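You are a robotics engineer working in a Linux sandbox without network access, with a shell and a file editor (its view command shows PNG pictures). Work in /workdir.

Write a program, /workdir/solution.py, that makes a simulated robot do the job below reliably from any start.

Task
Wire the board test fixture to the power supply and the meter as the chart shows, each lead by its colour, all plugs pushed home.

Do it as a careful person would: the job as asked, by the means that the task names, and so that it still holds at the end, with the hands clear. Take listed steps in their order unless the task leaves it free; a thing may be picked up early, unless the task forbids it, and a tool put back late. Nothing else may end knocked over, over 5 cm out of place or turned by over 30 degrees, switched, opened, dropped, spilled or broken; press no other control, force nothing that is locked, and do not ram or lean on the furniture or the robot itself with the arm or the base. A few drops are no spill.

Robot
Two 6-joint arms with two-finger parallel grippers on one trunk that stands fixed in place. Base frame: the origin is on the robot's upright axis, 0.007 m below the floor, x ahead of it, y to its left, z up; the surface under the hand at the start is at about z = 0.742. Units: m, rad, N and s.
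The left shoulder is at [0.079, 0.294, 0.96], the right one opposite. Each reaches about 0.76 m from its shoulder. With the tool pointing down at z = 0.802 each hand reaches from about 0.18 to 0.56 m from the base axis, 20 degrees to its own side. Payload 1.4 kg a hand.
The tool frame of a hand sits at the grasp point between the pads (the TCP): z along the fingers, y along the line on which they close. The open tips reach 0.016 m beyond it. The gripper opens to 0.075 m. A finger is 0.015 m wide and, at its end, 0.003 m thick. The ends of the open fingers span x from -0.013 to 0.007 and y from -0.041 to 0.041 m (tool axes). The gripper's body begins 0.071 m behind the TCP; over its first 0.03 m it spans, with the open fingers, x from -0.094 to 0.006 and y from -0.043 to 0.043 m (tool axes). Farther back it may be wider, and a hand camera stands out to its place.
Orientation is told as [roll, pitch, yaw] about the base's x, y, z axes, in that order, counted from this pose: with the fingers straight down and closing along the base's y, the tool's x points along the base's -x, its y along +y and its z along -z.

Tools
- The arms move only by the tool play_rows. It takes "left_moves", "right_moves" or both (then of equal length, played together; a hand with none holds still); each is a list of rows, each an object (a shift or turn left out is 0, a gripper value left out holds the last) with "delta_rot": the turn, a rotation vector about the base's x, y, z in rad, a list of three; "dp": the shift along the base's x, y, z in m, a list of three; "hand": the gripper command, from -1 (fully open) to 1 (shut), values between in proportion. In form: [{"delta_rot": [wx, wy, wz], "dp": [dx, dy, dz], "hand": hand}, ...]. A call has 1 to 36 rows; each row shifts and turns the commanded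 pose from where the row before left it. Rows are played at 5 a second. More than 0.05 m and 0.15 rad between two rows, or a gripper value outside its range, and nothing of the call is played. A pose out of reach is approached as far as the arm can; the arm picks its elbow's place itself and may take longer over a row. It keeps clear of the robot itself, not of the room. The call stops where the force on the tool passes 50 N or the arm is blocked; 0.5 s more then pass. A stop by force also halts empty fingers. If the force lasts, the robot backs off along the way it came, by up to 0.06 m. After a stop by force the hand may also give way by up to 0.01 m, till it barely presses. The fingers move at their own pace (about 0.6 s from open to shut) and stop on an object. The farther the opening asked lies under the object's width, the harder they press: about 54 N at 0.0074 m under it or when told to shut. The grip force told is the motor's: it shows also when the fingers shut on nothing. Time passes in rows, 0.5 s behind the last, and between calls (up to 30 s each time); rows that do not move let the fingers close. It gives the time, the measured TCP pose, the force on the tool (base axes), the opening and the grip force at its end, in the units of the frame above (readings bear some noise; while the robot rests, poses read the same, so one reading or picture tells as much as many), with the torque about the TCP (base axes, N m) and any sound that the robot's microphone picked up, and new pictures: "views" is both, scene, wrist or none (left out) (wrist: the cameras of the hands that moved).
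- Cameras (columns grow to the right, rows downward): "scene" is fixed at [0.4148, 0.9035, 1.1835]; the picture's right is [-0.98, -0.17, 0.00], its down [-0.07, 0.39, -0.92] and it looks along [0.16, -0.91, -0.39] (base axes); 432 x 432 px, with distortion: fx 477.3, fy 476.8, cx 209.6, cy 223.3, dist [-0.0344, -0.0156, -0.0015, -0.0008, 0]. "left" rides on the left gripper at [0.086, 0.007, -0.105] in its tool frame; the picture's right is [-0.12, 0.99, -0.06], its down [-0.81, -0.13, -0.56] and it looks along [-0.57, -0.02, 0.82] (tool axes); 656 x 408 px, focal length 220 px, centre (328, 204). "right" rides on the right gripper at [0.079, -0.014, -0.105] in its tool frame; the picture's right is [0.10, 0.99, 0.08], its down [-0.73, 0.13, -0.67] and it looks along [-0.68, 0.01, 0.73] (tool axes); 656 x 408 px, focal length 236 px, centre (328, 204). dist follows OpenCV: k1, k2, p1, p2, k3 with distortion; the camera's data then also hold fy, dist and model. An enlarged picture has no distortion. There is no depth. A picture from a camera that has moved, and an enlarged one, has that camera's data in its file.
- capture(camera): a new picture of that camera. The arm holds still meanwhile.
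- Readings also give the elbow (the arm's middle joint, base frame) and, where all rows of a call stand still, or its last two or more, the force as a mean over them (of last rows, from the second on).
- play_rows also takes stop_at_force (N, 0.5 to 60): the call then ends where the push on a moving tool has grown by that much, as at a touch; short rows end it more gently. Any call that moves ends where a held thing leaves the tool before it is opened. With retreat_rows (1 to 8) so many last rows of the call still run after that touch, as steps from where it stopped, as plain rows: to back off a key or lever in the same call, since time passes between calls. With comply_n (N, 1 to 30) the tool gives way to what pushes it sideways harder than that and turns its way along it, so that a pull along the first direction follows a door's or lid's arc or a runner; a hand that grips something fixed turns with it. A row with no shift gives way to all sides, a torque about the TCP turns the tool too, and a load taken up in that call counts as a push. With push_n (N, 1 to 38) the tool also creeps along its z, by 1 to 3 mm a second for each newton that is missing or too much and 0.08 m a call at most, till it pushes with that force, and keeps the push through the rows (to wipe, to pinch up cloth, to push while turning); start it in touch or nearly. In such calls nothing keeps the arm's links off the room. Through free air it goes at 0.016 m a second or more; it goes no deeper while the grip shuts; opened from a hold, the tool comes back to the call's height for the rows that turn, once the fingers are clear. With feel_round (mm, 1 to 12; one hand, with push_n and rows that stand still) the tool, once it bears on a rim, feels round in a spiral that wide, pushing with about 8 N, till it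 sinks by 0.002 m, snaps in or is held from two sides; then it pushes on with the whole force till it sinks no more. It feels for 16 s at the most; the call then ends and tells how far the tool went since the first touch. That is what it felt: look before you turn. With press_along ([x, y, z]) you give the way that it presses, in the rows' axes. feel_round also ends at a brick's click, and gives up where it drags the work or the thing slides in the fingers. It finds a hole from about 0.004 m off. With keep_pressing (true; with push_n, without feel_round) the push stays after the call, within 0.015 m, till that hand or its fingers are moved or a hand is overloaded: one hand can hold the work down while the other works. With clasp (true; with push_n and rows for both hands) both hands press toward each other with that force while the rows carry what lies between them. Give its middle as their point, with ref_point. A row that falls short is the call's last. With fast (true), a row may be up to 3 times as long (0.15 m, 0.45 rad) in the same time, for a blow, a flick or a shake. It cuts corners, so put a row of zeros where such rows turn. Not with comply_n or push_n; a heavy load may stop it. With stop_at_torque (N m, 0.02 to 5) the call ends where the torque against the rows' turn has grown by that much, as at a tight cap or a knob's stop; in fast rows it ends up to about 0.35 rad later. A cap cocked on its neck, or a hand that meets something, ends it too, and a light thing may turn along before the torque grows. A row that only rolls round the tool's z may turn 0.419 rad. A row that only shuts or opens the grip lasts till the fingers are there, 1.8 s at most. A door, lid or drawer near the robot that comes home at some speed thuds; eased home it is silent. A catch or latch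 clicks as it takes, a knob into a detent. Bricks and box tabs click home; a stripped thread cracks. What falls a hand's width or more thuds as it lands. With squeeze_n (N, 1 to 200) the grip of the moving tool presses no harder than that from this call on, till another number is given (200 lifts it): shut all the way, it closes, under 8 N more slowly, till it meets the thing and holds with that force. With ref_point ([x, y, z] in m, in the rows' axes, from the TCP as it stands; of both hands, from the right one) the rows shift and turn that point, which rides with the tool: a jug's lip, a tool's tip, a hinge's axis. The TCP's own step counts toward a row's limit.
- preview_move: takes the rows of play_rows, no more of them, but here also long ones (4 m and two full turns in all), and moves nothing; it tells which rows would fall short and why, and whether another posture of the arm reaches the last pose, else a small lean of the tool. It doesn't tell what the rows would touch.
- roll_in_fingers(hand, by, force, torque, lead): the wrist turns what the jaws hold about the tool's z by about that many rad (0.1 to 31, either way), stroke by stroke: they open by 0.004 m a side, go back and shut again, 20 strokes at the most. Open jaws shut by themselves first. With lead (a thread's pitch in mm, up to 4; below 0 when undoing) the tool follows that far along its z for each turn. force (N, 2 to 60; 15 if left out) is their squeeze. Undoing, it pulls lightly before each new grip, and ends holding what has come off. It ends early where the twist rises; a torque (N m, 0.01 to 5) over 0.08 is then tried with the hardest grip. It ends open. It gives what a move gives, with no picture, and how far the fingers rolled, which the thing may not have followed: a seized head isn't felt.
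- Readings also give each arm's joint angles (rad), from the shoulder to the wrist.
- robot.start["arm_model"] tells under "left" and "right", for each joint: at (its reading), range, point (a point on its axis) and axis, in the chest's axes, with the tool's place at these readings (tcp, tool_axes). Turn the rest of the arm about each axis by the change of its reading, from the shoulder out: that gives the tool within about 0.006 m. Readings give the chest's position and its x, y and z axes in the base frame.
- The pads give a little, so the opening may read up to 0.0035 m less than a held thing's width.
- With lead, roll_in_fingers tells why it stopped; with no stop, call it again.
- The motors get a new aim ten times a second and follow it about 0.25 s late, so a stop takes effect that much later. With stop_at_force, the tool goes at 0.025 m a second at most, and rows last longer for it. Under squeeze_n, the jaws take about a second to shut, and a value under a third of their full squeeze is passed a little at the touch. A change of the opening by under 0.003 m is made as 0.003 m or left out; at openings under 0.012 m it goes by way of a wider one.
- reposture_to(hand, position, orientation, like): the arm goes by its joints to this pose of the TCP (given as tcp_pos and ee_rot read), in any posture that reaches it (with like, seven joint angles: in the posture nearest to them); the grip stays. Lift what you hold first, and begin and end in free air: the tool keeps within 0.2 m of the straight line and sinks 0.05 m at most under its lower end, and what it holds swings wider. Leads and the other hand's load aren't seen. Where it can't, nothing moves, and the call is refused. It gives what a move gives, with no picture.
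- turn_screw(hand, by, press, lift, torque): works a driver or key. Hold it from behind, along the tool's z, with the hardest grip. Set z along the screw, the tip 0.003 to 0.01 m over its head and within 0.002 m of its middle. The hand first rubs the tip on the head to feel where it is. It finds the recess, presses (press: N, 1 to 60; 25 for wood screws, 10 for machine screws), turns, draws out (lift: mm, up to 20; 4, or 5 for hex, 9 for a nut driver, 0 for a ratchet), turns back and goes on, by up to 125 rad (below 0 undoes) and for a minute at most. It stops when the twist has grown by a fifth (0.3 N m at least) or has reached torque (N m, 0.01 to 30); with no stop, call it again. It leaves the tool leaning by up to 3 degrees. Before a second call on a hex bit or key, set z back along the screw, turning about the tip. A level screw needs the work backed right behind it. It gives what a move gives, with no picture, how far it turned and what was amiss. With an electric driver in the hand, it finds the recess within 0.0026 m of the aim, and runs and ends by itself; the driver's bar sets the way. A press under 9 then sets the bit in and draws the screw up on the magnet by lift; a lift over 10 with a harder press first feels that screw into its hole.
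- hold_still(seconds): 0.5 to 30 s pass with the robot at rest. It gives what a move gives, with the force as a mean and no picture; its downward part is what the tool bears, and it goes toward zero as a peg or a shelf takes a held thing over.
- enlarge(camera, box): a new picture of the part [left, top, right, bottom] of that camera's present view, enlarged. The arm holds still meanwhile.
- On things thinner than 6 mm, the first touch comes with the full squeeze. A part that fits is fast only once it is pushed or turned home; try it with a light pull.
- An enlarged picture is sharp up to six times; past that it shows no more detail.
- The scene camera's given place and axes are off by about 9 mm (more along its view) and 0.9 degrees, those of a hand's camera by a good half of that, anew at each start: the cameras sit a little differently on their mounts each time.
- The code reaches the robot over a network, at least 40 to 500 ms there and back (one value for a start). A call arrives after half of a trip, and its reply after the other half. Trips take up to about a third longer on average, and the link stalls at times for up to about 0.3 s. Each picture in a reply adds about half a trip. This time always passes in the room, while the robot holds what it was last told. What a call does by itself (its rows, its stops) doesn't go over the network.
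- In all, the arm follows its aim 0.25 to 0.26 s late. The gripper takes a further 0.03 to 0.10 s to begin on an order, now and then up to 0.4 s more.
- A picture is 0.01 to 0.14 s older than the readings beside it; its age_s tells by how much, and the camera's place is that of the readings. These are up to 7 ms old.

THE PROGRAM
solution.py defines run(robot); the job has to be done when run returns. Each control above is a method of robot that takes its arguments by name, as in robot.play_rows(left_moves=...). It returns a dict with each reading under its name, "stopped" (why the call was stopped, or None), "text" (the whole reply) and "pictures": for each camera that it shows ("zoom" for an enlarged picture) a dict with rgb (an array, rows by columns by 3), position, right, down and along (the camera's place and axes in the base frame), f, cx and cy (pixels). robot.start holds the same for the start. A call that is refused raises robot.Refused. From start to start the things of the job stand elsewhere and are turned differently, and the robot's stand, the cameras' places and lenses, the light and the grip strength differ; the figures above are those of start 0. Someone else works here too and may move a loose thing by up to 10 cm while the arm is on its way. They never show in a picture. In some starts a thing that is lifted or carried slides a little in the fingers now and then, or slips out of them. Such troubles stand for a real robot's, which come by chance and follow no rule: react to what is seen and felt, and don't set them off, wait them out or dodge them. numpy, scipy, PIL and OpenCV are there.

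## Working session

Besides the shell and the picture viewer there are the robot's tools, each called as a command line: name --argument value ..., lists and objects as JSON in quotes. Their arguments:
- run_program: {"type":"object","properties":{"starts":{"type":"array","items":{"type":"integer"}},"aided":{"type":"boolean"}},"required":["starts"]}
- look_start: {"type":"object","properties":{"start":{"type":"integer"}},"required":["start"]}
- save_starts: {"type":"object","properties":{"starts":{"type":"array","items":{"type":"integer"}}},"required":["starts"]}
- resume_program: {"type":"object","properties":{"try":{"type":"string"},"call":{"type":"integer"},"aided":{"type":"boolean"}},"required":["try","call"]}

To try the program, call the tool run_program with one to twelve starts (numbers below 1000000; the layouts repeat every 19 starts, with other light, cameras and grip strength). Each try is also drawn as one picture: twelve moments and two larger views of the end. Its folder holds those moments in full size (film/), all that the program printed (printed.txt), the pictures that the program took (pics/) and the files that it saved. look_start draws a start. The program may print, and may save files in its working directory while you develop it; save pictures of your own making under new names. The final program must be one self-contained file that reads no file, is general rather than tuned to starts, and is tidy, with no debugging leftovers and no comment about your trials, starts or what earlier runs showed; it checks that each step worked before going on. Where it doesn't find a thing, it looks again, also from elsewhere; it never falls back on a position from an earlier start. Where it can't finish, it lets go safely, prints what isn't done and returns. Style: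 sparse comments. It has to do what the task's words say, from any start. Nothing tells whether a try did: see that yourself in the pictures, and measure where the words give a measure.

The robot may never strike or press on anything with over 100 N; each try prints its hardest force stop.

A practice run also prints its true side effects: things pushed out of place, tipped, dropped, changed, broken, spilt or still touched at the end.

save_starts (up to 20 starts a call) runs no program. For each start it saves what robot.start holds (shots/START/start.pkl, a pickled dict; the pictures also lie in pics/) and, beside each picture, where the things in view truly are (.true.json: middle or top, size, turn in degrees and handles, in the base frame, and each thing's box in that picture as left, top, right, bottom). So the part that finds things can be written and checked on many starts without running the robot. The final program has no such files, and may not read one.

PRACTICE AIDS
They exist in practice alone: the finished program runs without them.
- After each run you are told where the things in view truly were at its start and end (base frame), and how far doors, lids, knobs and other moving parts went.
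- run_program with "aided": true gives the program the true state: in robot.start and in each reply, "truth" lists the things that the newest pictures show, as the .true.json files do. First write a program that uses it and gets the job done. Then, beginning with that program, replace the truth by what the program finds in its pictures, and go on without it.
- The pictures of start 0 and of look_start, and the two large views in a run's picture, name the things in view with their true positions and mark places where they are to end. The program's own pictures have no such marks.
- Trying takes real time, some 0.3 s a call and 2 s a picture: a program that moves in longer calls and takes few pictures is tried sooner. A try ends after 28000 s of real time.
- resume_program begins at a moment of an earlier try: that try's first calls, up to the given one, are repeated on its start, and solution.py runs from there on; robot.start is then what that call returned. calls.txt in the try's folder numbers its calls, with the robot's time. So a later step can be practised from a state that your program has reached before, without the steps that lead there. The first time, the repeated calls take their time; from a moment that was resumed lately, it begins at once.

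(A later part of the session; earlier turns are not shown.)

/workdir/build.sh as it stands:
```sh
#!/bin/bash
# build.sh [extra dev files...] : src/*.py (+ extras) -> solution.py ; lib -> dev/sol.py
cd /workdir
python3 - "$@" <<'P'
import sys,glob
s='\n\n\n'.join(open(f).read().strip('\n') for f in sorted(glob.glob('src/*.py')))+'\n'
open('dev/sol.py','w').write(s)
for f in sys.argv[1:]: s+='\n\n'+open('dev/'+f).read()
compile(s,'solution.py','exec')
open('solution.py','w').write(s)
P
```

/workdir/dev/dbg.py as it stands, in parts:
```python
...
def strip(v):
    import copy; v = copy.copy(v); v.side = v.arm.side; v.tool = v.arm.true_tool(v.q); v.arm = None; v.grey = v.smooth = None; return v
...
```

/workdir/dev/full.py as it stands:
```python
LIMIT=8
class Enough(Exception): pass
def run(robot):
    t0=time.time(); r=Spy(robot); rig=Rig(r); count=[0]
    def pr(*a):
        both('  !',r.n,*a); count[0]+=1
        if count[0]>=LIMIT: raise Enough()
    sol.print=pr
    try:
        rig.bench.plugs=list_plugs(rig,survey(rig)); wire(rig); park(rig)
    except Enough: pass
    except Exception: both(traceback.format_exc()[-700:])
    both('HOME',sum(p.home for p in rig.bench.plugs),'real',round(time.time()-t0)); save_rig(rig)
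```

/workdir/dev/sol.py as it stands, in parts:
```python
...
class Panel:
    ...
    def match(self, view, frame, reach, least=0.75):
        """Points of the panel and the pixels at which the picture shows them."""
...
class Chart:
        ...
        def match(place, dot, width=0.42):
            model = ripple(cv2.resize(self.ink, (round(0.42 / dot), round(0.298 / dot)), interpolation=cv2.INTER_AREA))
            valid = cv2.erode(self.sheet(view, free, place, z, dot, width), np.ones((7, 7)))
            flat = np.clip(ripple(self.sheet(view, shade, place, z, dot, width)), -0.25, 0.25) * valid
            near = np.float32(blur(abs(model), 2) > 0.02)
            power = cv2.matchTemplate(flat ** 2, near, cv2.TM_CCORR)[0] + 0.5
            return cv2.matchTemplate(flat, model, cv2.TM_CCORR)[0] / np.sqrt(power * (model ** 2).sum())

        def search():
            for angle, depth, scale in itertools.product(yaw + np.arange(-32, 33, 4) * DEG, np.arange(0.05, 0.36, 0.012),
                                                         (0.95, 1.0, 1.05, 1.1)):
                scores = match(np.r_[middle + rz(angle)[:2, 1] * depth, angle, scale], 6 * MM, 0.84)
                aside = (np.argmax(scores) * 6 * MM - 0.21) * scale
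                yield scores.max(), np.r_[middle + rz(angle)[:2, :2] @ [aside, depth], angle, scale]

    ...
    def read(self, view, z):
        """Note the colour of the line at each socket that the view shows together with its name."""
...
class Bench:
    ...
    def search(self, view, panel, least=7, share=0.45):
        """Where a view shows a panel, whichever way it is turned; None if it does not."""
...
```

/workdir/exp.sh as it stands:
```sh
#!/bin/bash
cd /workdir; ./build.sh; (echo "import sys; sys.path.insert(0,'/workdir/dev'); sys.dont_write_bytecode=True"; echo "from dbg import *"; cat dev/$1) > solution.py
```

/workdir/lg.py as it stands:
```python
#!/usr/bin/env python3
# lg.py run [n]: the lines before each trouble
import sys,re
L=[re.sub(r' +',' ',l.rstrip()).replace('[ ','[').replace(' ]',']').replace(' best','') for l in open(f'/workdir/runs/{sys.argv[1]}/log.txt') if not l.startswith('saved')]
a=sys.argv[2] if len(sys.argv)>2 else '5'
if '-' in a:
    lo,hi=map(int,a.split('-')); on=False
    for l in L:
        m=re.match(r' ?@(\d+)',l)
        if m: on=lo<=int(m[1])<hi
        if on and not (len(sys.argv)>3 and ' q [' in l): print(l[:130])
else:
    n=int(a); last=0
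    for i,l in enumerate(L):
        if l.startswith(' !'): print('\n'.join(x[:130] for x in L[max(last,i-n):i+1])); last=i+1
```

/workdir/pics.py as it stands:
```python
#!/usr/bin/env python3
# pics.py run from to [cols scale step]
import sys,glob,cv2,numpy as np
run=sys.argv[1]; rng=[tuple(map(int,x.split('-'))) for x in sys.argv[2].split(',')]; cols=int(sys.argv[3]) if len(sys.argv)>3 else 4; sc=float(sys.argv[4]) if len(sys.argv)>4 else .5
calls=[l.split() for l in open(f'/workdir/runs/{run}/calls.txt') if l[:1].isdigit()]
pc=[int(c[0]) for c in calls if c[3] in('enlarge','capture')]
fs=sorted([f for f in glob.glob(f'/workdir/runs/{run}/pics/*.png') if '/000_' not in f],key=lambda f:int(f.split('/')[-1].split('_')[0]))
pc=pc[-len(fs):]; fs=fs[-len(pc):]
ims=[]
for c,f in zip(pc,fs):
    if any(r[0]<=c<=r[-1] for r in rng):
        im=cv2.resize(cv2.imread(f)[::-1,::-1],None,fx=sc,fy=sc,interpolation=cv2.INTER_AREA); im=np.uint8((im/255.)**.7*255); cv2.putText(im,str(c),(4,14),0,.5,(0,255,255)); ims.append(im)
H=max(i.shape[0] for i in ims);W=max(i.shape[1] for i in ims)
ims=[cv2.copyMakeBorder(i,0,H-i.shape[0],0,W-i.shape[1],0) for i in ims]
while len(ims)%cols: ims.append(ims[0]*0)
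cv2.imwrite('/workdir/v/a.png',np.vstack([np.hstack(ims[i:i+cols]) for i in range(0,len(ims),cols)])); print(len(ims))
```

View /workdir/v/a.png

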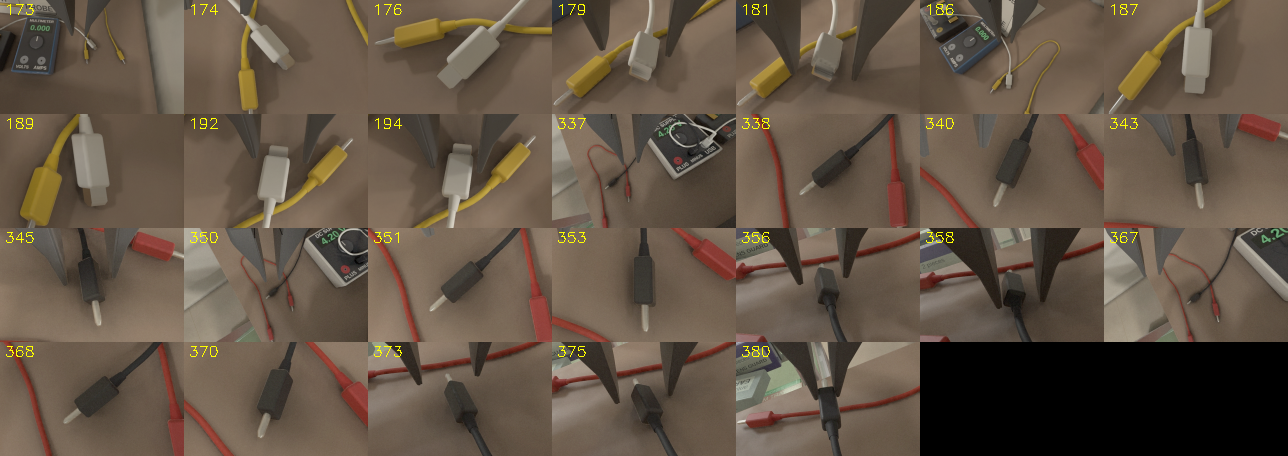

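```bash
cd /workdir; ./exp.sh full.py; python3 - <<'E'
import ast,builtins
s=open('/workdir/dev/sol.py').read(); t=ast.parse(s)
defs={n.id for n in ast.walk(t) if isinstance(n,ast.Name) and isinstance(n.ctx,ast.Store)}|{n.name for n in ast.walk(t) if isinstance(n,(ast.FunctionDef,ast.ClassDef))}|{n.arg for n in ast.walk(t) if isinstance(n,ast.arg)}|set(dir(builtins))
print({n.id for n in ast.walk(t) if isinstance(n,ast.Name)}-defs)
E
```

```text
{'Rotation', 'say', 'base64', 'trouble', 're', 'itertools', 'least_squares', 'linear_sum_assignment', 'stage', 'minimize', 'np', 'HOOK', 'refusal', 'zlib', 'contextlib', 'cv2', 'block_diag'}
```

run_program --starts '[53,54,55,56,59,66]'

```text
start 53: the program ran to its end; ended at 1251 s after 706 calls; force stops 0; side effects: none; picture: runs/052_start53/film.png
truly, at the start (base frame, m): red test lead middle [0.654, 0.426, 0.746]; red plug middle [0.534, 0.373, 0.748], turned 123.0 degrees; red plug middle [0.522, 0.462, 0.748], turned 82.0 degrees; black test lead middle [0.495, 0.267, 0.746]; black plug middle [0.404, 0.169, 0.748], turned 107.0 degrees; black plug middle [0.384, 0.24, 0.748], turned 68.0 degrees; white test lead middle [0.52, -0.306, 0.745]; white plug middle [0.38, -0.333, 0.747], turned 96.0 degrees; white plug middle [0.416, -0.314, 0.747], turned 115.0 degrees; yellow test lead middle [0.704, -0.376, 0.746]; yellow plug middle [0.582, -0.376, 0.748], turned 69.0 degrees; yellow plug middle [0.572, -0.341, 0.748], turned 86.0 degrees; bench meter middle [0.506, -0.179, 0.765], turned -80.0 degrees; board test fixture middle [0.512, 0.004, 0.761], turned -81.0 degrees; bench power supply middle [0.575, 0.191, 0.769], turned -83.0 degrees
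truly, at the end (base frame, m): red test lead middle [0.468, 0.161, 0.789]; red plug middle [0.475, 0.057, 0.784], turned 127.0 degrees; red plug middle [0.525, 0.224, 0.802], turned 90.0 degrees; black test lead middle [0.551, 0.089, 0.792]; black plug middle [0.53, 0.185, 0.803], turned 76.0 degrees; black plug middle [0.481, 0.019, 0.784], turned 68.0 degrees; white test lead middle [0.502, 0.042, 0.798]; white plug middle [0.535, 0.146, 0.805], turned -175.0 degrees; white plug middle [0.488, -0.02, 0.787], turned -174.0 degrees; yellow test lead middle [0.464, -0.15, 0.799]; yellow plug middle [0.493, -0.058, 0.784], turned 56.0 degrees; yellow plug middle [0.456, -0.166, 0.795], turned -71.0 degrees; bench meter middle [0.506, -0.179, 0.765], turned -80.0 degrees; board test fixture middle [0.512, 0.004, 0.761], turned -81.0 degrees; bench power supply middle [0.575, 0.191, 0.769], turned -83.0 degrees
@46 t99 w>fCHARGE
@146 t276 w>sUSB
@228 t421 b>sMINUS
@300 t543 b>fMINUS
@373 t673 y>fPROBE
@444 t801 y>mVOLTS
@528 t949 r>sPLUS
@620 t1103 r>fPLUS
HOME 8 real 3011

start 54: the program ran to its end; ended at 1198 s after 723 calls; force stops 0; side effects: none; picture: runs/052_start54/film.png
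truly, at the start (base frame, m): red test lead middle [0.543, 0.399, 0.729]; red plug middle [0.428, 0.404, 0.731], turned 53.0 degrees; red plug middle [0.425, 0.489, 0.731], turned 53.0 degrees; black test lead middle [0.615, 0.285, 0.729]; black plug middle [0.488, 0.313, 0.731], turned 40.0 degrees; black plug middle [0.506, 0.319, 0.731], turned 55.0 degrees; white test lead middle [0.358, -0.279, 0.728]; white plug middle [0.227, -0.318, 0.73], turned 98.0 degrees; white plug middle [0.248, -0.246, 0.73], turned 50.0 degrees; yellow test lead middle [0.51, -0.395, 0.729]; yellow plug middle [0.368, -0.387, 0.731], turned 84.0 degrees; yellow plug middle [0.397, -0.374, 0.731], turned 94.0 degrees; bench power supply middle [0.353, 0.22, 0.753], turned -100.0 degrees; board test fixture middle [0.346, 0.024, 0.744], turned -93.0 degrees; bench meter middle [0.392, -0.142, 0.749], turned -88.0 degrees; wiring chart middle [0.673, 0.011, 0.868], turned -105.0 degrees
truly, at the end (base frame, m): red test lead middle [0.281, 0.219, 0.785]; red plug middle [0.322, 0.084, 0.767], turned -122.0 degrees; red plug middle [0.315, 0.266, 0.786], turned 78.0 degrees; black test lead middle [0.266, 0.128, 0.778]; black plug middle [0.309, 0.227, 0.786], turned 165.0 degrees; black plug middle [0.319, 0.045, 0.767], turned 163.0 degrees; white test lead middle [0.27, 0.091, 0.774]; white plug middle [0.302, 0.189, 0.788], turned 170.0 degrees; white plug middle [0.317, 0.006, 0.771], turned 174.0 degrees; yellow test lead middle [0.392, -0.075, 0.788]; yellow plug middle [0.315, -0.034, 0.767], turned 138.0 degrees; yellow plug middle [0.344, -0.122, 0.779], turned -115.0 degrees; bench power supply middle [0.353, 0.22, 0.753], turned -100.0 degrees; board test fixture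 middle [0.346, 0.024, 0.744], turned -93.0 degrees; bench meter middle [0.392, -0.142, 0.749], turned -88.0 degrees; wiring chart middle [0.673, 0.011, 0.868], turned -105.0 degrees
@46 t102 w>fCHARGE
@136 t252 w>sUSB
@205 t362 b>sMINUS
  ! 222 black lead to supply MINUS: the fingers did not close on the plug
@222 t397 b>sMINUS
  ! 241 black lead to supply MINUS: the fingers did not close on the plug
@241 t435 b>sMINUS
@328 t574 b>fMINUS
@399 t689 y>fPROBE
@471 t799 y>mVOLTS
@534 t905 r>sPLUS
@620 t1039 r>fPLUS
HOME 8 real 2745

start 55: the program ran to its end; ended at 2007 s after 1162 calls; force stops 3, the hardest at 102 N; side effects: none; picture: runs/052_start55/film.png
truly, at the start (base frame, m): red test lead middle [0.31, 0.5, 0.734]; red plug middle [0.176, 0.46, 0.735], turned 117.0 degrees; red plug middle [0.233, 0.516, 0.735], turned 38.0 degrees; black test lead middle [0.555, 0.343, 0.732]; black plug middle [0.423, 0.361, 0.735], turned 75.0 degrees; black plug middle [0.446, 0.429, 0.735], turned 61.0 degrees; white test lead middle [0.315, -0.275, 0.732]; white plug middle [0.209, -0.216, 0.733], turned 57.0 degrees; yellow test lead middle [0.517, -0.402, 0.733]; yellow plug middle [0.385, -0.367, 0.735], turned 82.0 degrees; yellow plug middle [0.415, -0.352, 0.735], turned 35.0 degrees; bench meter middle [0.333, -0.117, 0.753], turned -84.0 degrees; bench power supply middle [0.378, 0.252, 0.757], turned -90.0 degrees; board test fixture middle [0.311, 0.052, 0.748], turned -89.0 degrees; wiring chart middle [0.578, 0.069, 0.855], turned -90.0 degrees
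truly, at the end (base frame, m): red test lead middle [0.326, 0.217, 0.832]; red plug middle [0.28, 0.114, 0.776], turned 24.0 degrees; red plug middle [0.33, 0.294, 0.793], turned -176.0 degrees; black test lead middle [0.292, 0.132, 0.796]; black plug middle [0.281, 0.072, 0.776], turned 136.0 degrees; black plug middle [0.33, 0.252, 0.793], turned 3.0 degrees; white test lead middle [0.296, 0.133, 0.796]; white plug middle [0.33, 0.211, 0.795], turned 1.0 degrees; white plug middle [0.28, 0.03, 0.777], turned -177.0 degrees; yellow test lead middle [0.293, -0.11, 0.793]; yellow plug middle [0.282, -0.012, 0.773], turned 126.0 degrees; yellow plug middle [0.281, -0.1, 0.785], turned -41.0 degrees; bench meter middle [0.333, -0.117, 0.753], turned -84.0 degrees; board test fixture middle [0.311, 0.051, 0.748], turned -89.0 degrees; bench power supply middle [0.378, 0.252, 0.757], turned -90.0 degrees; wiring chart middle [0.578, 0.069, 0.855], turned -90.0 degrees
@49 t109 w>fCHARGE
@133 t255 w>sUSB
@197 t358 b>sMINUS
@284 t502 b>fMINUS
@360 t625 b>fMINUS
@388 t677 y>fPROBE
@509 t880 y>mVOLTS
@603 t1039 r>sPLUS
@702 t1215 r>fPLUS
@816 t1410 r>fPLUS
@846 t1463 r>fPLUS
@873 t1509 r>fPLUS
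@895 t1546 r>fPLUS
@953 t1641 b>fMINUS
@982 t1692 b>fMINUS
@1015 t1756 b>fMINUS
@1019 t1763 r>fPLUS
@1049 t1816 r>fPLUS
@1079 t1869 r>fPLUS
@1108 t1919 r>fPLUS
HOME 6 real 4479

start 56: the program ran to its end; ended at 1114 s after 656 calls; force stops 0; side effects: none; picture: runs/052_start56/film.png
truly, at the start (base frame, m): red test lead middle [0.417, 0.379, 0.731]; red plug middle [0.28, 0.408, 0.733], turned 60.0 degrees; red plug middle [0.313, 0.426, 0.733], turned 98.0 degrees; black test lead middle [0.357, 0.343, 0.73]; black plug middle [0.249, 0.252, 0.733], turned 127.0 degrees; white test lead middle [0.457, -0.35, 0.732]; white plug middle [0.315, -0.373, 0.732], turned 96.0 degrees; white plug middle [0.361, -0.314, 0.731], turned 130.0 degrees; yellow test lead middle [0.504, -0.377, 0.73]; yellow plug middle [0.412, -0.439, 0.733], turned 101.0 degrees; yellow plug middle [0.36, -0.409, 0.733], turned 102.0 degrees; bench meter middle [0.363, -0.164, 0.75], turned -97.0 degrees; bench power supply middle [0.374, 0.203, 0.754], turned -80.0 degrees; board test fixture middle [0.385, 0.013, 0.746], turned -76.0 degrees; wiring chart middle [0.625, 0.078, 0.854], turned -98.0 degrees
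truly, at the end (base frame, m): red test lead middle [0.332, 0.088, 0.802]; red plug middle [0.32, 0.235, 0.788], turned 97.0 degrees; red plug middle [0.342, 0.065, 0.769], turned -76.0 degrees; black test lead middle [0.332, 0.131, 0.79]; black plug middle [0.339, 0.2, 0.788], turned 12.0 degrees; black plug middle [0.352, 0.026, 0.769], turned -73.0 degrees; white test lead middle [0.406, 0.063, 0.785]; white plug middle [0.358, 0.164, 0.791], turned -153.0 degrees; white plug middle [0.362, -0.013, 0.773], turned -163.0 degrees; yellow test lead middle [0.359, -0.096, 0.807]; yellow plug middle [0.372, -0.052, 0.769], turned 166.0 degrees; yellow plug middle [0.317, -0.137, 0.781], turned 3.0 degrees; bench meter middle [0.363, -0.165, 0.75], turned -97.0 degrees; bench power supply middle [0.38, 0.221, 0.754], turned -62.0 degrees; board test fixture middle [0.385, 0.014, 0.746], turned -76.0 degrees; wiring chart middle [0.625, 0.078, 0.854], turned -98.0 degrees
@48 t110 w>fCHARGE
@106 t225 w>sUSB
@168 t323 b>sMINUS
@262 t468 b>fMINUS
@329 t576 r>sPLUS
@416 t715 r>fPLUS
@480 t824 y>fPROBE
@555 t947 y>mVOLTS
HOME 8 real 2641

start 59: the program ran to its end; ended at 1271 s after 766 calls; force stops 0; side effects: none; picture: runs/052_start59/film.png
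truly, at the start (base frame, m): red test lead middle [0.399, 0.288, 0.729]; red plug middle [0.312, 0.223, 0.732], turned 86.0 degrees; red plug middle [0.246, 0.278, 0.732], turned 97.0 degrees; black test lead middle [0.369, 0.161, 0.766]; black plug middle [0.254, 0.135, 0.732], turned 79.0 degrees; black plug middle [0.258, 0.202, 0.732], turned 84.0 degrees; white test lead middle [0.597, -0.274, 0.729]; white plug middle [0.476, -0.285, 0.731], turned 67.0 degrees; white plug middle [0.471, -0.218, 0.731], turned 97.0 degrees; yellow test lead middle [0.456, -0.439, 0.731]; yellow plug middle [0.357, -0.443, 0.732], turned 131.0 degrees; yellow plug middle [0.321, -0.462, 0.732], turned 82.0 degrees; bench meter middle [0.318, -0.261, 0.75], turned -101.0 degrees; bench power supply middle [0.397, 0.119, 0.754], turned -88.0 degrees; board test fixture middle [0.365, -0.07, 0.745], turned -84.0 degrees; wiring chart middle [0.647, -0.037, 0.85], turned -91.0 degrees
truly, at the end (base frame, m): red test lead middle [0.336, 0.098, 0.793]; red plug middle [0.35, 0.158, 0.788], turned -28.0 degrees; red plug middle [0.33, -0.013, 0.769], turned -46.0 degrees; black test lead middle [0.364, 0.029, 0.792]; black plug middle [0.351, 0.117, 0.788], turned -39.0 degrees; black plug middle [0.334, -0.053, 0.769], turned -32.0 degrees; white test lead middle [0.286, 0.028, 0.767]; white plug middle [0.352, 0.077, 0.791], turned -176.0 degrees; white plug middle [0.337, -0.093, 0.773], turned -172.0 degrees; yellow test lead middle [0.306, -0.122, 0.779]; yellow plug middle [0.274, -0.23, 0.781], turned -162.0 degrees; yellow plug middle [0.342, -0.134, 0.769], turned 118.0 degrees; bench meter middle [0.318, -0.261, 0.75], turned -101.0 degrees; bench power supply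 middle [0.397, 0.119, 0.754], turned -88.0 degrees; board test fixture middle [0.365, -0.07, 0.745], turned -84.0 degrees; wiring chart middle [0.647, -0.037, 0.85], turned -91.0 degrees
@46 t104 w>fCHARGE
@107 t228 w>sUSB
@178 t347 b>sMINUS
@272 t498 b>fMINUS
@342 t610 r>sPLUS
@428 t742 r>fPLUS
@494 t849 y>fPROBE
  ! 558 yellow lead to fixture PROBE: out of the left arm's reach
@558 t950 y>fPROBE
@663 t1109 y>mVOLTS
HOME 8 real 3088

start 66: the program ran to its end; ended at 1554 s after 854 calls; force stops 0; side effects: none; picture: runs/052_start66/film.png
truly, at the start (base frame, m): red test lead middle [0.52, 0.384, 0.742]; red plug middle [0.395, 0.344, 0.745], turned 92.0 degrees; red plug middle [0.391, 0.385, 0.745], turned 120.0 degrees; black test lead middle [0.511, 0.298, 0.743]; black plug middle [0.44, 0.201, 0.745], turned 148.0 degrees; black plug middle [0.409, 0.215, 0.745], turned 121.0 degrees; white test lead middle [0.689, -0.304, 0.742]; white plug middle [0.537, -0.294, 0.744], turned 78.0 degrees; white plug middle [0.615, -0.295, 0.743], turned 133.0 degrees; yellow test lead middle [0.454, -0.365, 0.742]; yellow plug middle [0.327, -0.361, 0.745], turned 97.0 degrees; yellow plug middle [0.327, -0.33, 0.745], turned 86.0 degrees; bench meter middle [0.574, -0.181, 0.762], turned -96.0 degrees; board test fixture middle [0.494, -0.018, 0.757], turned -92.0 degrees; bench power supply middle [0.558, 0.178, 0.766], turned -104.0 degrees
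truly, at the end (base frame, m): red test lead middle [0.53, 0.119, 0.805]; red plug middle [0.467, 0.044, 0.781], turned 169.0 degrees; red plug middle [0.523, 0.227, 0.8], turned 178.0 degrees; black test lead middle [0.46, 0.121, 0.793]; black plug middle [0.514, 0.189, 0.8], turned 100.0 degrees; black plug middle [0.466, 0.003, 0.781], turned 31.0 degrees; white test lead middle [0.442, 0.066, 0.784]; white plug middle [0.504, 0.15, 0.802], turned 167.0 degrees; white plug middle [0.465, -0.037, 0.785], turned -4.0 degrees; yellow test lead middle [0.556, -0.087, 0.814]; yellow plug middle [0.463, -0.077, 0.781], turned -160.0 degrees; yellow plug middle [0.528, -0.154, 0.792], turned -84.0 degrees; bench meter middle [0.574, -0.181, 0.762], turned -96.0 degrees; board test fixture middle [0.494, -0.018, 0.757], turned -92.0 degrees; bench power supply middle [0.558, 0.178, 0.766], turned -104.0 degrees
@50 t114 w>fCHARGE
  ! 68 white lead to fixture CHARGE: the fingers did not close on the plug
@68 t167 w>fCHARGE
  ! 93 white lead to fixture CHARGE: the fingers did not close on the plug
@93 t216 w>fCHARGE
  ! 119 white lead to fixture CHARGE: the fingers did not close on the plug
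@119 t270 w>fCHARGE
@226 t455 w>sUSB
@297 t572 b>sMINUS
  ! 308 black lead to supply MINUS: the plug is not to be seen where it was
@308 t601 b>sMINUS
@396 t747 b>fMINUS
@487 t923 y>fPROBE
@569 t1056 y>mVOLTS
@652 t1212 r>sPLUS
@743 t1371 r>fPLUS
HOME 8 real 3374
```

```bash
cd /workdir; ./lg.py 052_start55 284-388 x | cut -c1-110 | head -60; grep -n -i -B3 "stop" runs/052_start55/log.txt | cut -c1-260
```

```text
@284 t502 b>fMINUS
 grip 10.0
 @308 left front a-76 r180 p[-0.9 -0.4 13.9] w 0.01 cover 8.6
 take 10.3
 @326 right rear a8 r90 p[2.7 0.3 30.7] w 0.0103 cover 14.1
 socket [-0.6 -0.4] right 3.7
 socket [-1.4 0.9] left 3.4
 socket [-0.4 -0.4] right 3.3
 hover [0.3 0.1 -2.5] [0.0003 -0.0001 -0.0001]
 7 [0.6 -1.6 7.9] [-1.8 -3. 2.9]
 12 [-1.1 -1.5 9.6] [-2.3 -1.8 8.4]
 17 [-1.2 -1.5 11.1] [-0.1 2.8 16.5]
 21 [-1.2 -2.3 12.6] [-0.3 2.7 19.]
 25 [-1.3 -4.4 14.5] [1.2 2.1 22.8]
 30 [-1.2 -5.8 18.3] [-0.7 1.5 27.6]
 35 [-1. -7.2 21.] [0. 0.8 31.9]
 39 [-1. -7.5 21.8] [0.4 3.7 37.]
 after [0.2 -0.5 12.]
@360 t625 b>fMINUS
 socket [-1.8 -0.3] left 2.7
 socket [0.9 -1.4] right 3.0
 socket [-0.8 0.2] left 2.5
 grip 10.0
 hover [0.1 -0. 12.] [0. 0. 0.]
 7 [0.2 -0.7 12.4] [0.2 0.8 5.3]
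 12 [0.2 0.5 12.8] [-0.3 -1.6 12.8]
 17 [0.2 0.6 13.6] [0.5 -1. 17.1]
 21 [0.3 1.1 14.1] [-0.5 -1.9 19.6]
 25 [0.6 1.1 14.6] [0.2 0.9 24.2]
 30 [1. 1.4 15.2] [-0.3 -0.3 29.4]
 35 [2.7 1.1 18.2] [-1.9 1.2 31.8]
 # 385 ['heard: snap']
 39 [4.7 2. 19.7] [-1.2 1.2 37.8]
339-    21 [-0.9  0.3 12.6] [ 0.5 -0.7 21.8]
340-    25 [-1.7  0.  13.8] [-1.2 -0.5 25.5]
341-    30 [-6.  -0.2 17.6] [-1.1  1.2 27.9]
342:   # 788 ['heard: snap', 'stopped in row 5 (left hand): the force on the tool passed its limit at 65 N (the readings are from after the stop); the commanded pose is now the measured one']
--
426-    12 [ 0.3  0.8 13.6] [ 0.4 -0.3 10.4]
427-    17 [-0.3 -0.1 14. ] [-0.9  0.8 17.1]
428-    21 [-0.2  0.6 14.2] [-1.1  0.6 19.7]
429:   # 891 ['stopped in row 4 (left hand): the force on the tool passed its limit at 102 N (the readings are from after the stop); the commanded pose is now the measured one']
--
600-    25 [-1.1 -0.2 13.9] [-2.5  1.2 24.4]
601-    30 [-2.7  1.  16.4] [-1.3  0.8 27.6]
602-    35 [-5.6  1.7 18.1] [-1.8  0.2 35.1]
603:   # 1104 ['stopped in row 4 (left hand): the force on the tool passed its limit at 67 N (the readings are from after the stop); the commanded pose is now the measured one']
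```

```bash
cd /workdir; ./lg.py 052_start55 702-1015 x | cut -c1-90 | grep -v -E "socket|hindered|^ (7|12|21) " | head -80; ./pics.py 052_start55 338-360,775-815,873-895 6 .32
```

```text
@702 t1215 r>fPLUS
 grip 10.3
 @727 left rear a-87 r-180 p[-27.7 0. 13.4] w 0.01 cover 13.0
 take 10.3
 @745 right front a-179 r180 p[-0.5 0.1 7.1] w 0.01 cover 9.1
 take 10.0
 @761 left rear a15 r-179 p[4.8 -0. 30.2] w 0.01 cover 13.4
 hover [-0.5 -0. -1.9] [0.0008 -0.0012 -0.0004]
 17 [-0.8 -0.2 10.9] [0.6 -0.5 17.5]
 25 [-1.7 0. 13.8] [-1.2 -0.5 25.5]
 30 [-6. -0.2 17.6] [-1.1 1.2 27.9]
 # 788 ['heard: snap', 'stopped in row 5 (left hand): the force on the tool passed its lim
@816 t1410 r>fPLUS
 grip 10.0
 hover [-0.1 0.1 10.4] [0. 0. 0.]
 17 [-0.2 -0.2 12.7] [-0.7 0.9 17.9]
 25 [-0.7 -1. 14.2] [-1.4 1.2 25.7]
 30 [-3.4 -0.4 16.1] [-0.4 0.3 28.9]
 35 [-5.5 -1.5 18.1] [-0.1 -0.1 34.7]
 39 [-5.6 -0.6 18.4] [-0.2 1.3 38.1]
 after [-0.1 0.3 11.9]
@846 t1463 r>fPLUS
 grip 10.3
 hover [-0. 0.1 11.1] [0. 0. 0.]
 17 [-0.7 0. 13.5] [0.2 0. 17.3]
 25 [-0.8 -0.9 15.3] [-0.7 0.7 24.1]
 30 [-1.6 -1. 16.1] [-0.8 1. 29.4]
 35 [-5.4 -0.4 19.8] [-2. 1.7 32.2]
 39 [-5.8 -0.7 20.1] [-0.8 -0.4 36.2]
 after [-1.3 0.4 12.]
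@873 t1509 r>fPLUS
 grip 10.3
 hover [-0.1 0. 11.6] [0. 0. 0.]
 17 [-0.3 -0.1 14.] [-0.9 0.8 17.1]
 # 891 ['stopped in row 4 (left hand): the force on the tool passed its limit at 102 N (th
 after [-1.6 0.7 12.7]
@895 t1546 r>fPLUS
 grip 10.0
 hover [-0. 0. 11.] [0. 0. 0.]
 17 [-1.5 -0.6 13.4] [0.2 0.1 17.8]
 25 [-2.4 -0.1 17.5] [-1.3 0.8 23.8]
 30 [-6.7 0.6 21.1] [-1.6 0.9 28.]
 35 [-7.6 0.8 21.3] [-2.5 0.9 32.6]
 # 921 ["left hand out of reach, approached as far as the arm can: row 2 (row 2: the arm w
 after [1.3 0.9 13.3]
@953 t1641 b>fMINUS
 grip 10.0
 hover [-0. -0. 12.3] [0. 0. 0.]
 17 [-0.1 -1. 15.7] [0.7 2.4 17.4]
 25 [0.3 -2.1 17.2] [0.2 -0.2 25.2]
 30 [-0.8 -4.8 21.1] [-0.3 -1.1 29.1]
 35 [-1.8 -6.2 23.8] [-1.3 0.8 32.1]
 39 [-1.5 -6.4 24.5] [-2.2 0.1 35.4]
 after [-0.2 -1.7 13.4]
@982 t1692 b>fMINUS
 grip 10.0
 hover [0.1 0. 10.8] [0. 0. 0.]
 17 [-0.1 1.7 13.] [0.1 1.3 17.]
 25 [0.2 2.6 15.5] [-1.6 1.5 25.7]
 30 [4. 2.2 18.6] [-0.7 0.4 29.4]
 35 [4.7 1.5 20.] [-1.9 3. 34.2]
 39 [4.8 2.8 20.1] [-0.9 -0.7 38.5]
 after [-0. 1.2 13.1]
24
```

View /workdir/v/a.png

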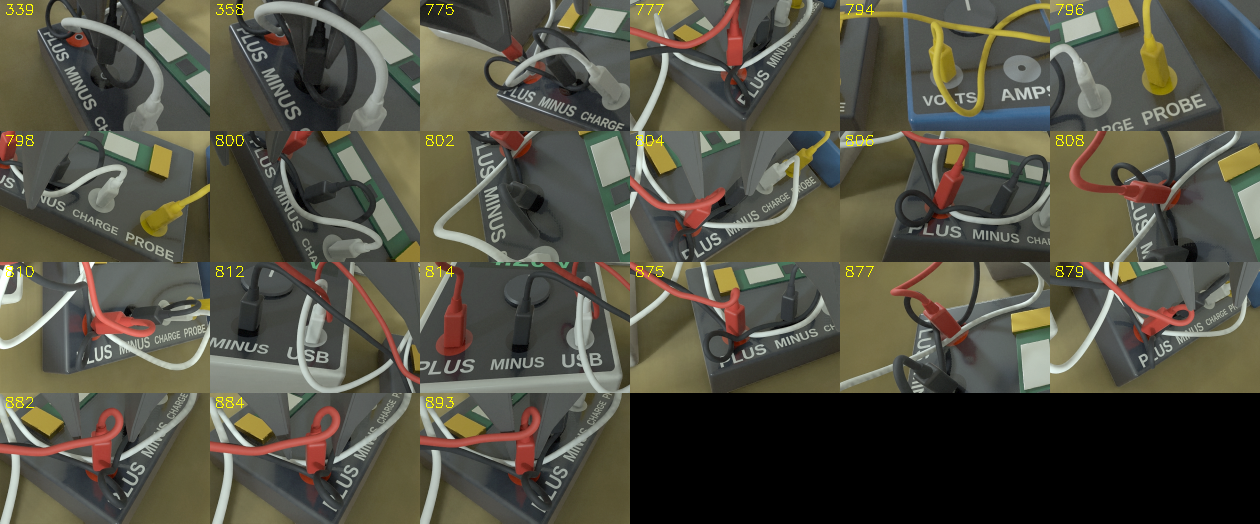

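```bash
cd /workdir; ./pics.py 052_start55 339,358,777,802,808,875 3 .65
```

```text
6
```

View /workdir/v/a.png

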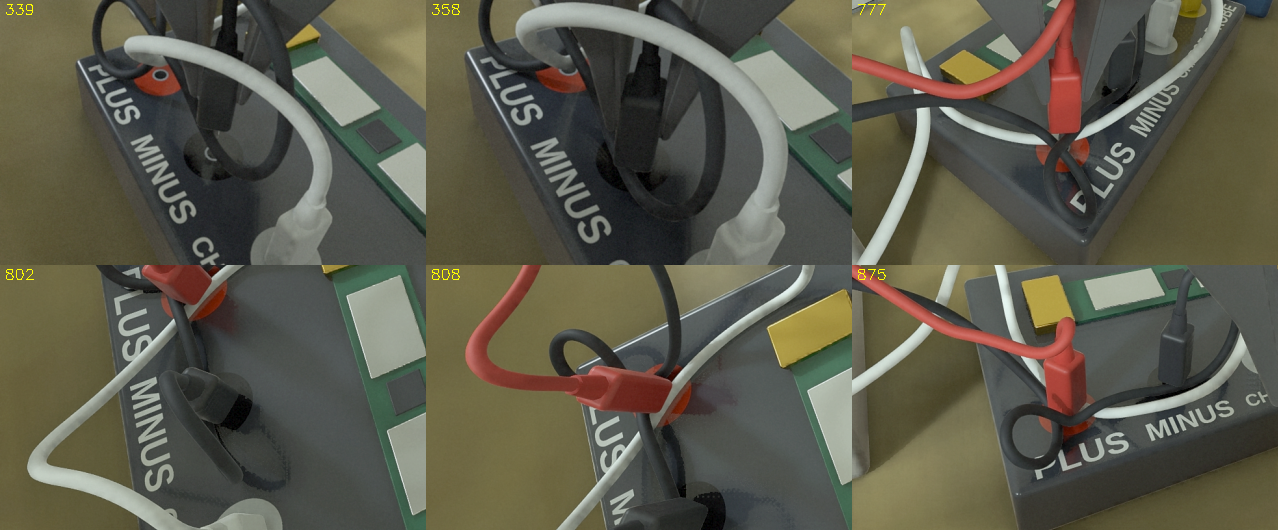

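```bash
cd /workdir; cat > /tmp/a.py <<'E'
import glob,re
for f in sorted(glob.glob('runs/0[3-5]*/log.txt')):
    L=open(f).read().split('\n')
    if len(L)<250: continue
    out=[]; cur=''; sn=False; last=None; prev=None
    for l in L:
        m=re.match(r'@\d+ t\d+ (\w)>(\w)',l)
        if m: cur=m[1]+m[2]
        if 'snap' in l: sn=True
        m=re.search(r'limit at (\d+)',l)
        if m: out.append(f'[{m[1]}N]')
        m=re.match(r' +(\d+) \[ *(\S+) +(\S+) +(\S+?) *\] \[',l)
        if m:
            prev,last=last,(m[1],m[4])
            if sn: out.append(f'{cur}{m[1]}'); sn=False
        if l.strip().startswith('after'): out.append(f'({cur}{last[0]}:{l.split()[-1].strip("]") or l.split()[-2]})')
        if l.strip().startswith('hover'): sn=False
    print(f[5:16],' '.join(out))
E
python3 /tmp/a.py; grep -E "^ +[0-9]+ \[|hover" runs/052_start54/log.txt | awk '{printf "%s ", ($1=="hover")?"\n":$1":"; if($1!="hover"){gsub(/[\[\]]/," "); printf "%s/%s ",$4,$7}}'
```

```text
032_start42 wf17 ws17 ym21 yf21 bs21 bf21 rs25 rf21
032_start44 wf17 ws17 ym17 yf21 bf17 bs25 rs21 rf17
033_start38 wf21 ws17 bs21 bf25 [50N] rf21 ym25 yf35
033_start39 wf17 ws12 ym17 yf21 bs17 bf17 rs21 rf21
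033_start40 wf12 ws12 (rs17:0.2) rs12 rf17 ym17 yf12 bf17
033_start60 wf17 ws12 bs17 bf17 (rs17:0.7) rs17 rf17 ym17 yf17
036_start43 wf17 (ym30:11.3) (ym30:14.7) ym39 [50N] (ym39:13.1) yf25 bs21 bf25 rs25
036_start45 wf21 (ws25:-0.3) ws17 rs21 rf25 bs21 bf25 (ym17:0.9) ym21 yf17
036_start46 wf21 ws17 rs21 rf21 bs21 bf21 ym21 yf25
036_start47 wf21 ws25 bs25 bf25 ym21 (rs39:2.1) rs25 (rf39:16.) (rf39:13.1) (rf39:13.1)
046_start48 wf17 ws21 bs21 bf21 rs30 rf21 ym21 yf21 (rs39:13.5)
046_start50 wf12 ws17 bs17 bf17 rs17 rf12 ym17 yf12 (ym39:15.6)
046_start51 wf17 ws21 bs21 bf25 rs17 rf17 ym21
046_start52 wf12 (ws39:3.2) (ws39:3.6) ws25 bs17 (bf17:3.7) bf17 ym25 yf21 rs17 (ym39:16.5)
052_start53 wf21 ws21 bs25 bf25 yf25 ym21 rs21 rf25
052_start54 wf25 ws21 bs21 bf25 yf21 ym25 rs21 rf21
052_start55 wf12 ws12 bs17 (bf39:12.) bf39 (yf17:-0.3) yf12 (ym17:-0.4) ym17 rs17 [65N] (rf39:11.9) (rf39:12.) [102N] (rf21:12.7) (rf35:13.3) (bf39:13.4) (bf39:13.1) (rf39:12.7) (rf39:12.2) [67N] (rf35:11.5) (rf39:11.1)
052_start56 wf12 ws17 bs12 bf12 rs17 rf12 yf12 ym17
052_start59 wf12 ws17 bs12 bf12 rs17 rf17 (yf17:-0.4) yf17 ym17
052_start66 wf12 ws12 bs12 bf12 yf12 ym12 rs35 rf12

 7: 1.6/5. 12: 2.7/9.1 17: 5.1/16.3 21: 5.9/20.2 25: 9.4/24.5 
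 7: 2./4.3 12: 2.7/9.3 17: 4.3/14.8 21: 9./14.4 
 7: 4./4.1 12: 8.3/7.6 17: 9.8/14.2 21: 14.4/14.3 
 7: 5.4/4.9 12: 9.9/9.7 17: 12.1/15.3 21: 13.3/18.9 25: 17.8/22.5 
 7: 3.6/4.2 12: 8.4/8.7 17: 10./15. 21: 14.7/18.2 
 7: 5.7/4.9 12: 10.5/9.2 17: 12.1/16.6 21: 13.4/20.8 25: 19./23.8 
 7: 3.9/4.8 12: 7.3/8.8 17: 8.9/15.4 21: 13.4/15.6 
 7: 4.1/4.4 12: 7.4/9.6 17: 9.4/17.2 21: 13.9/19.8 
```

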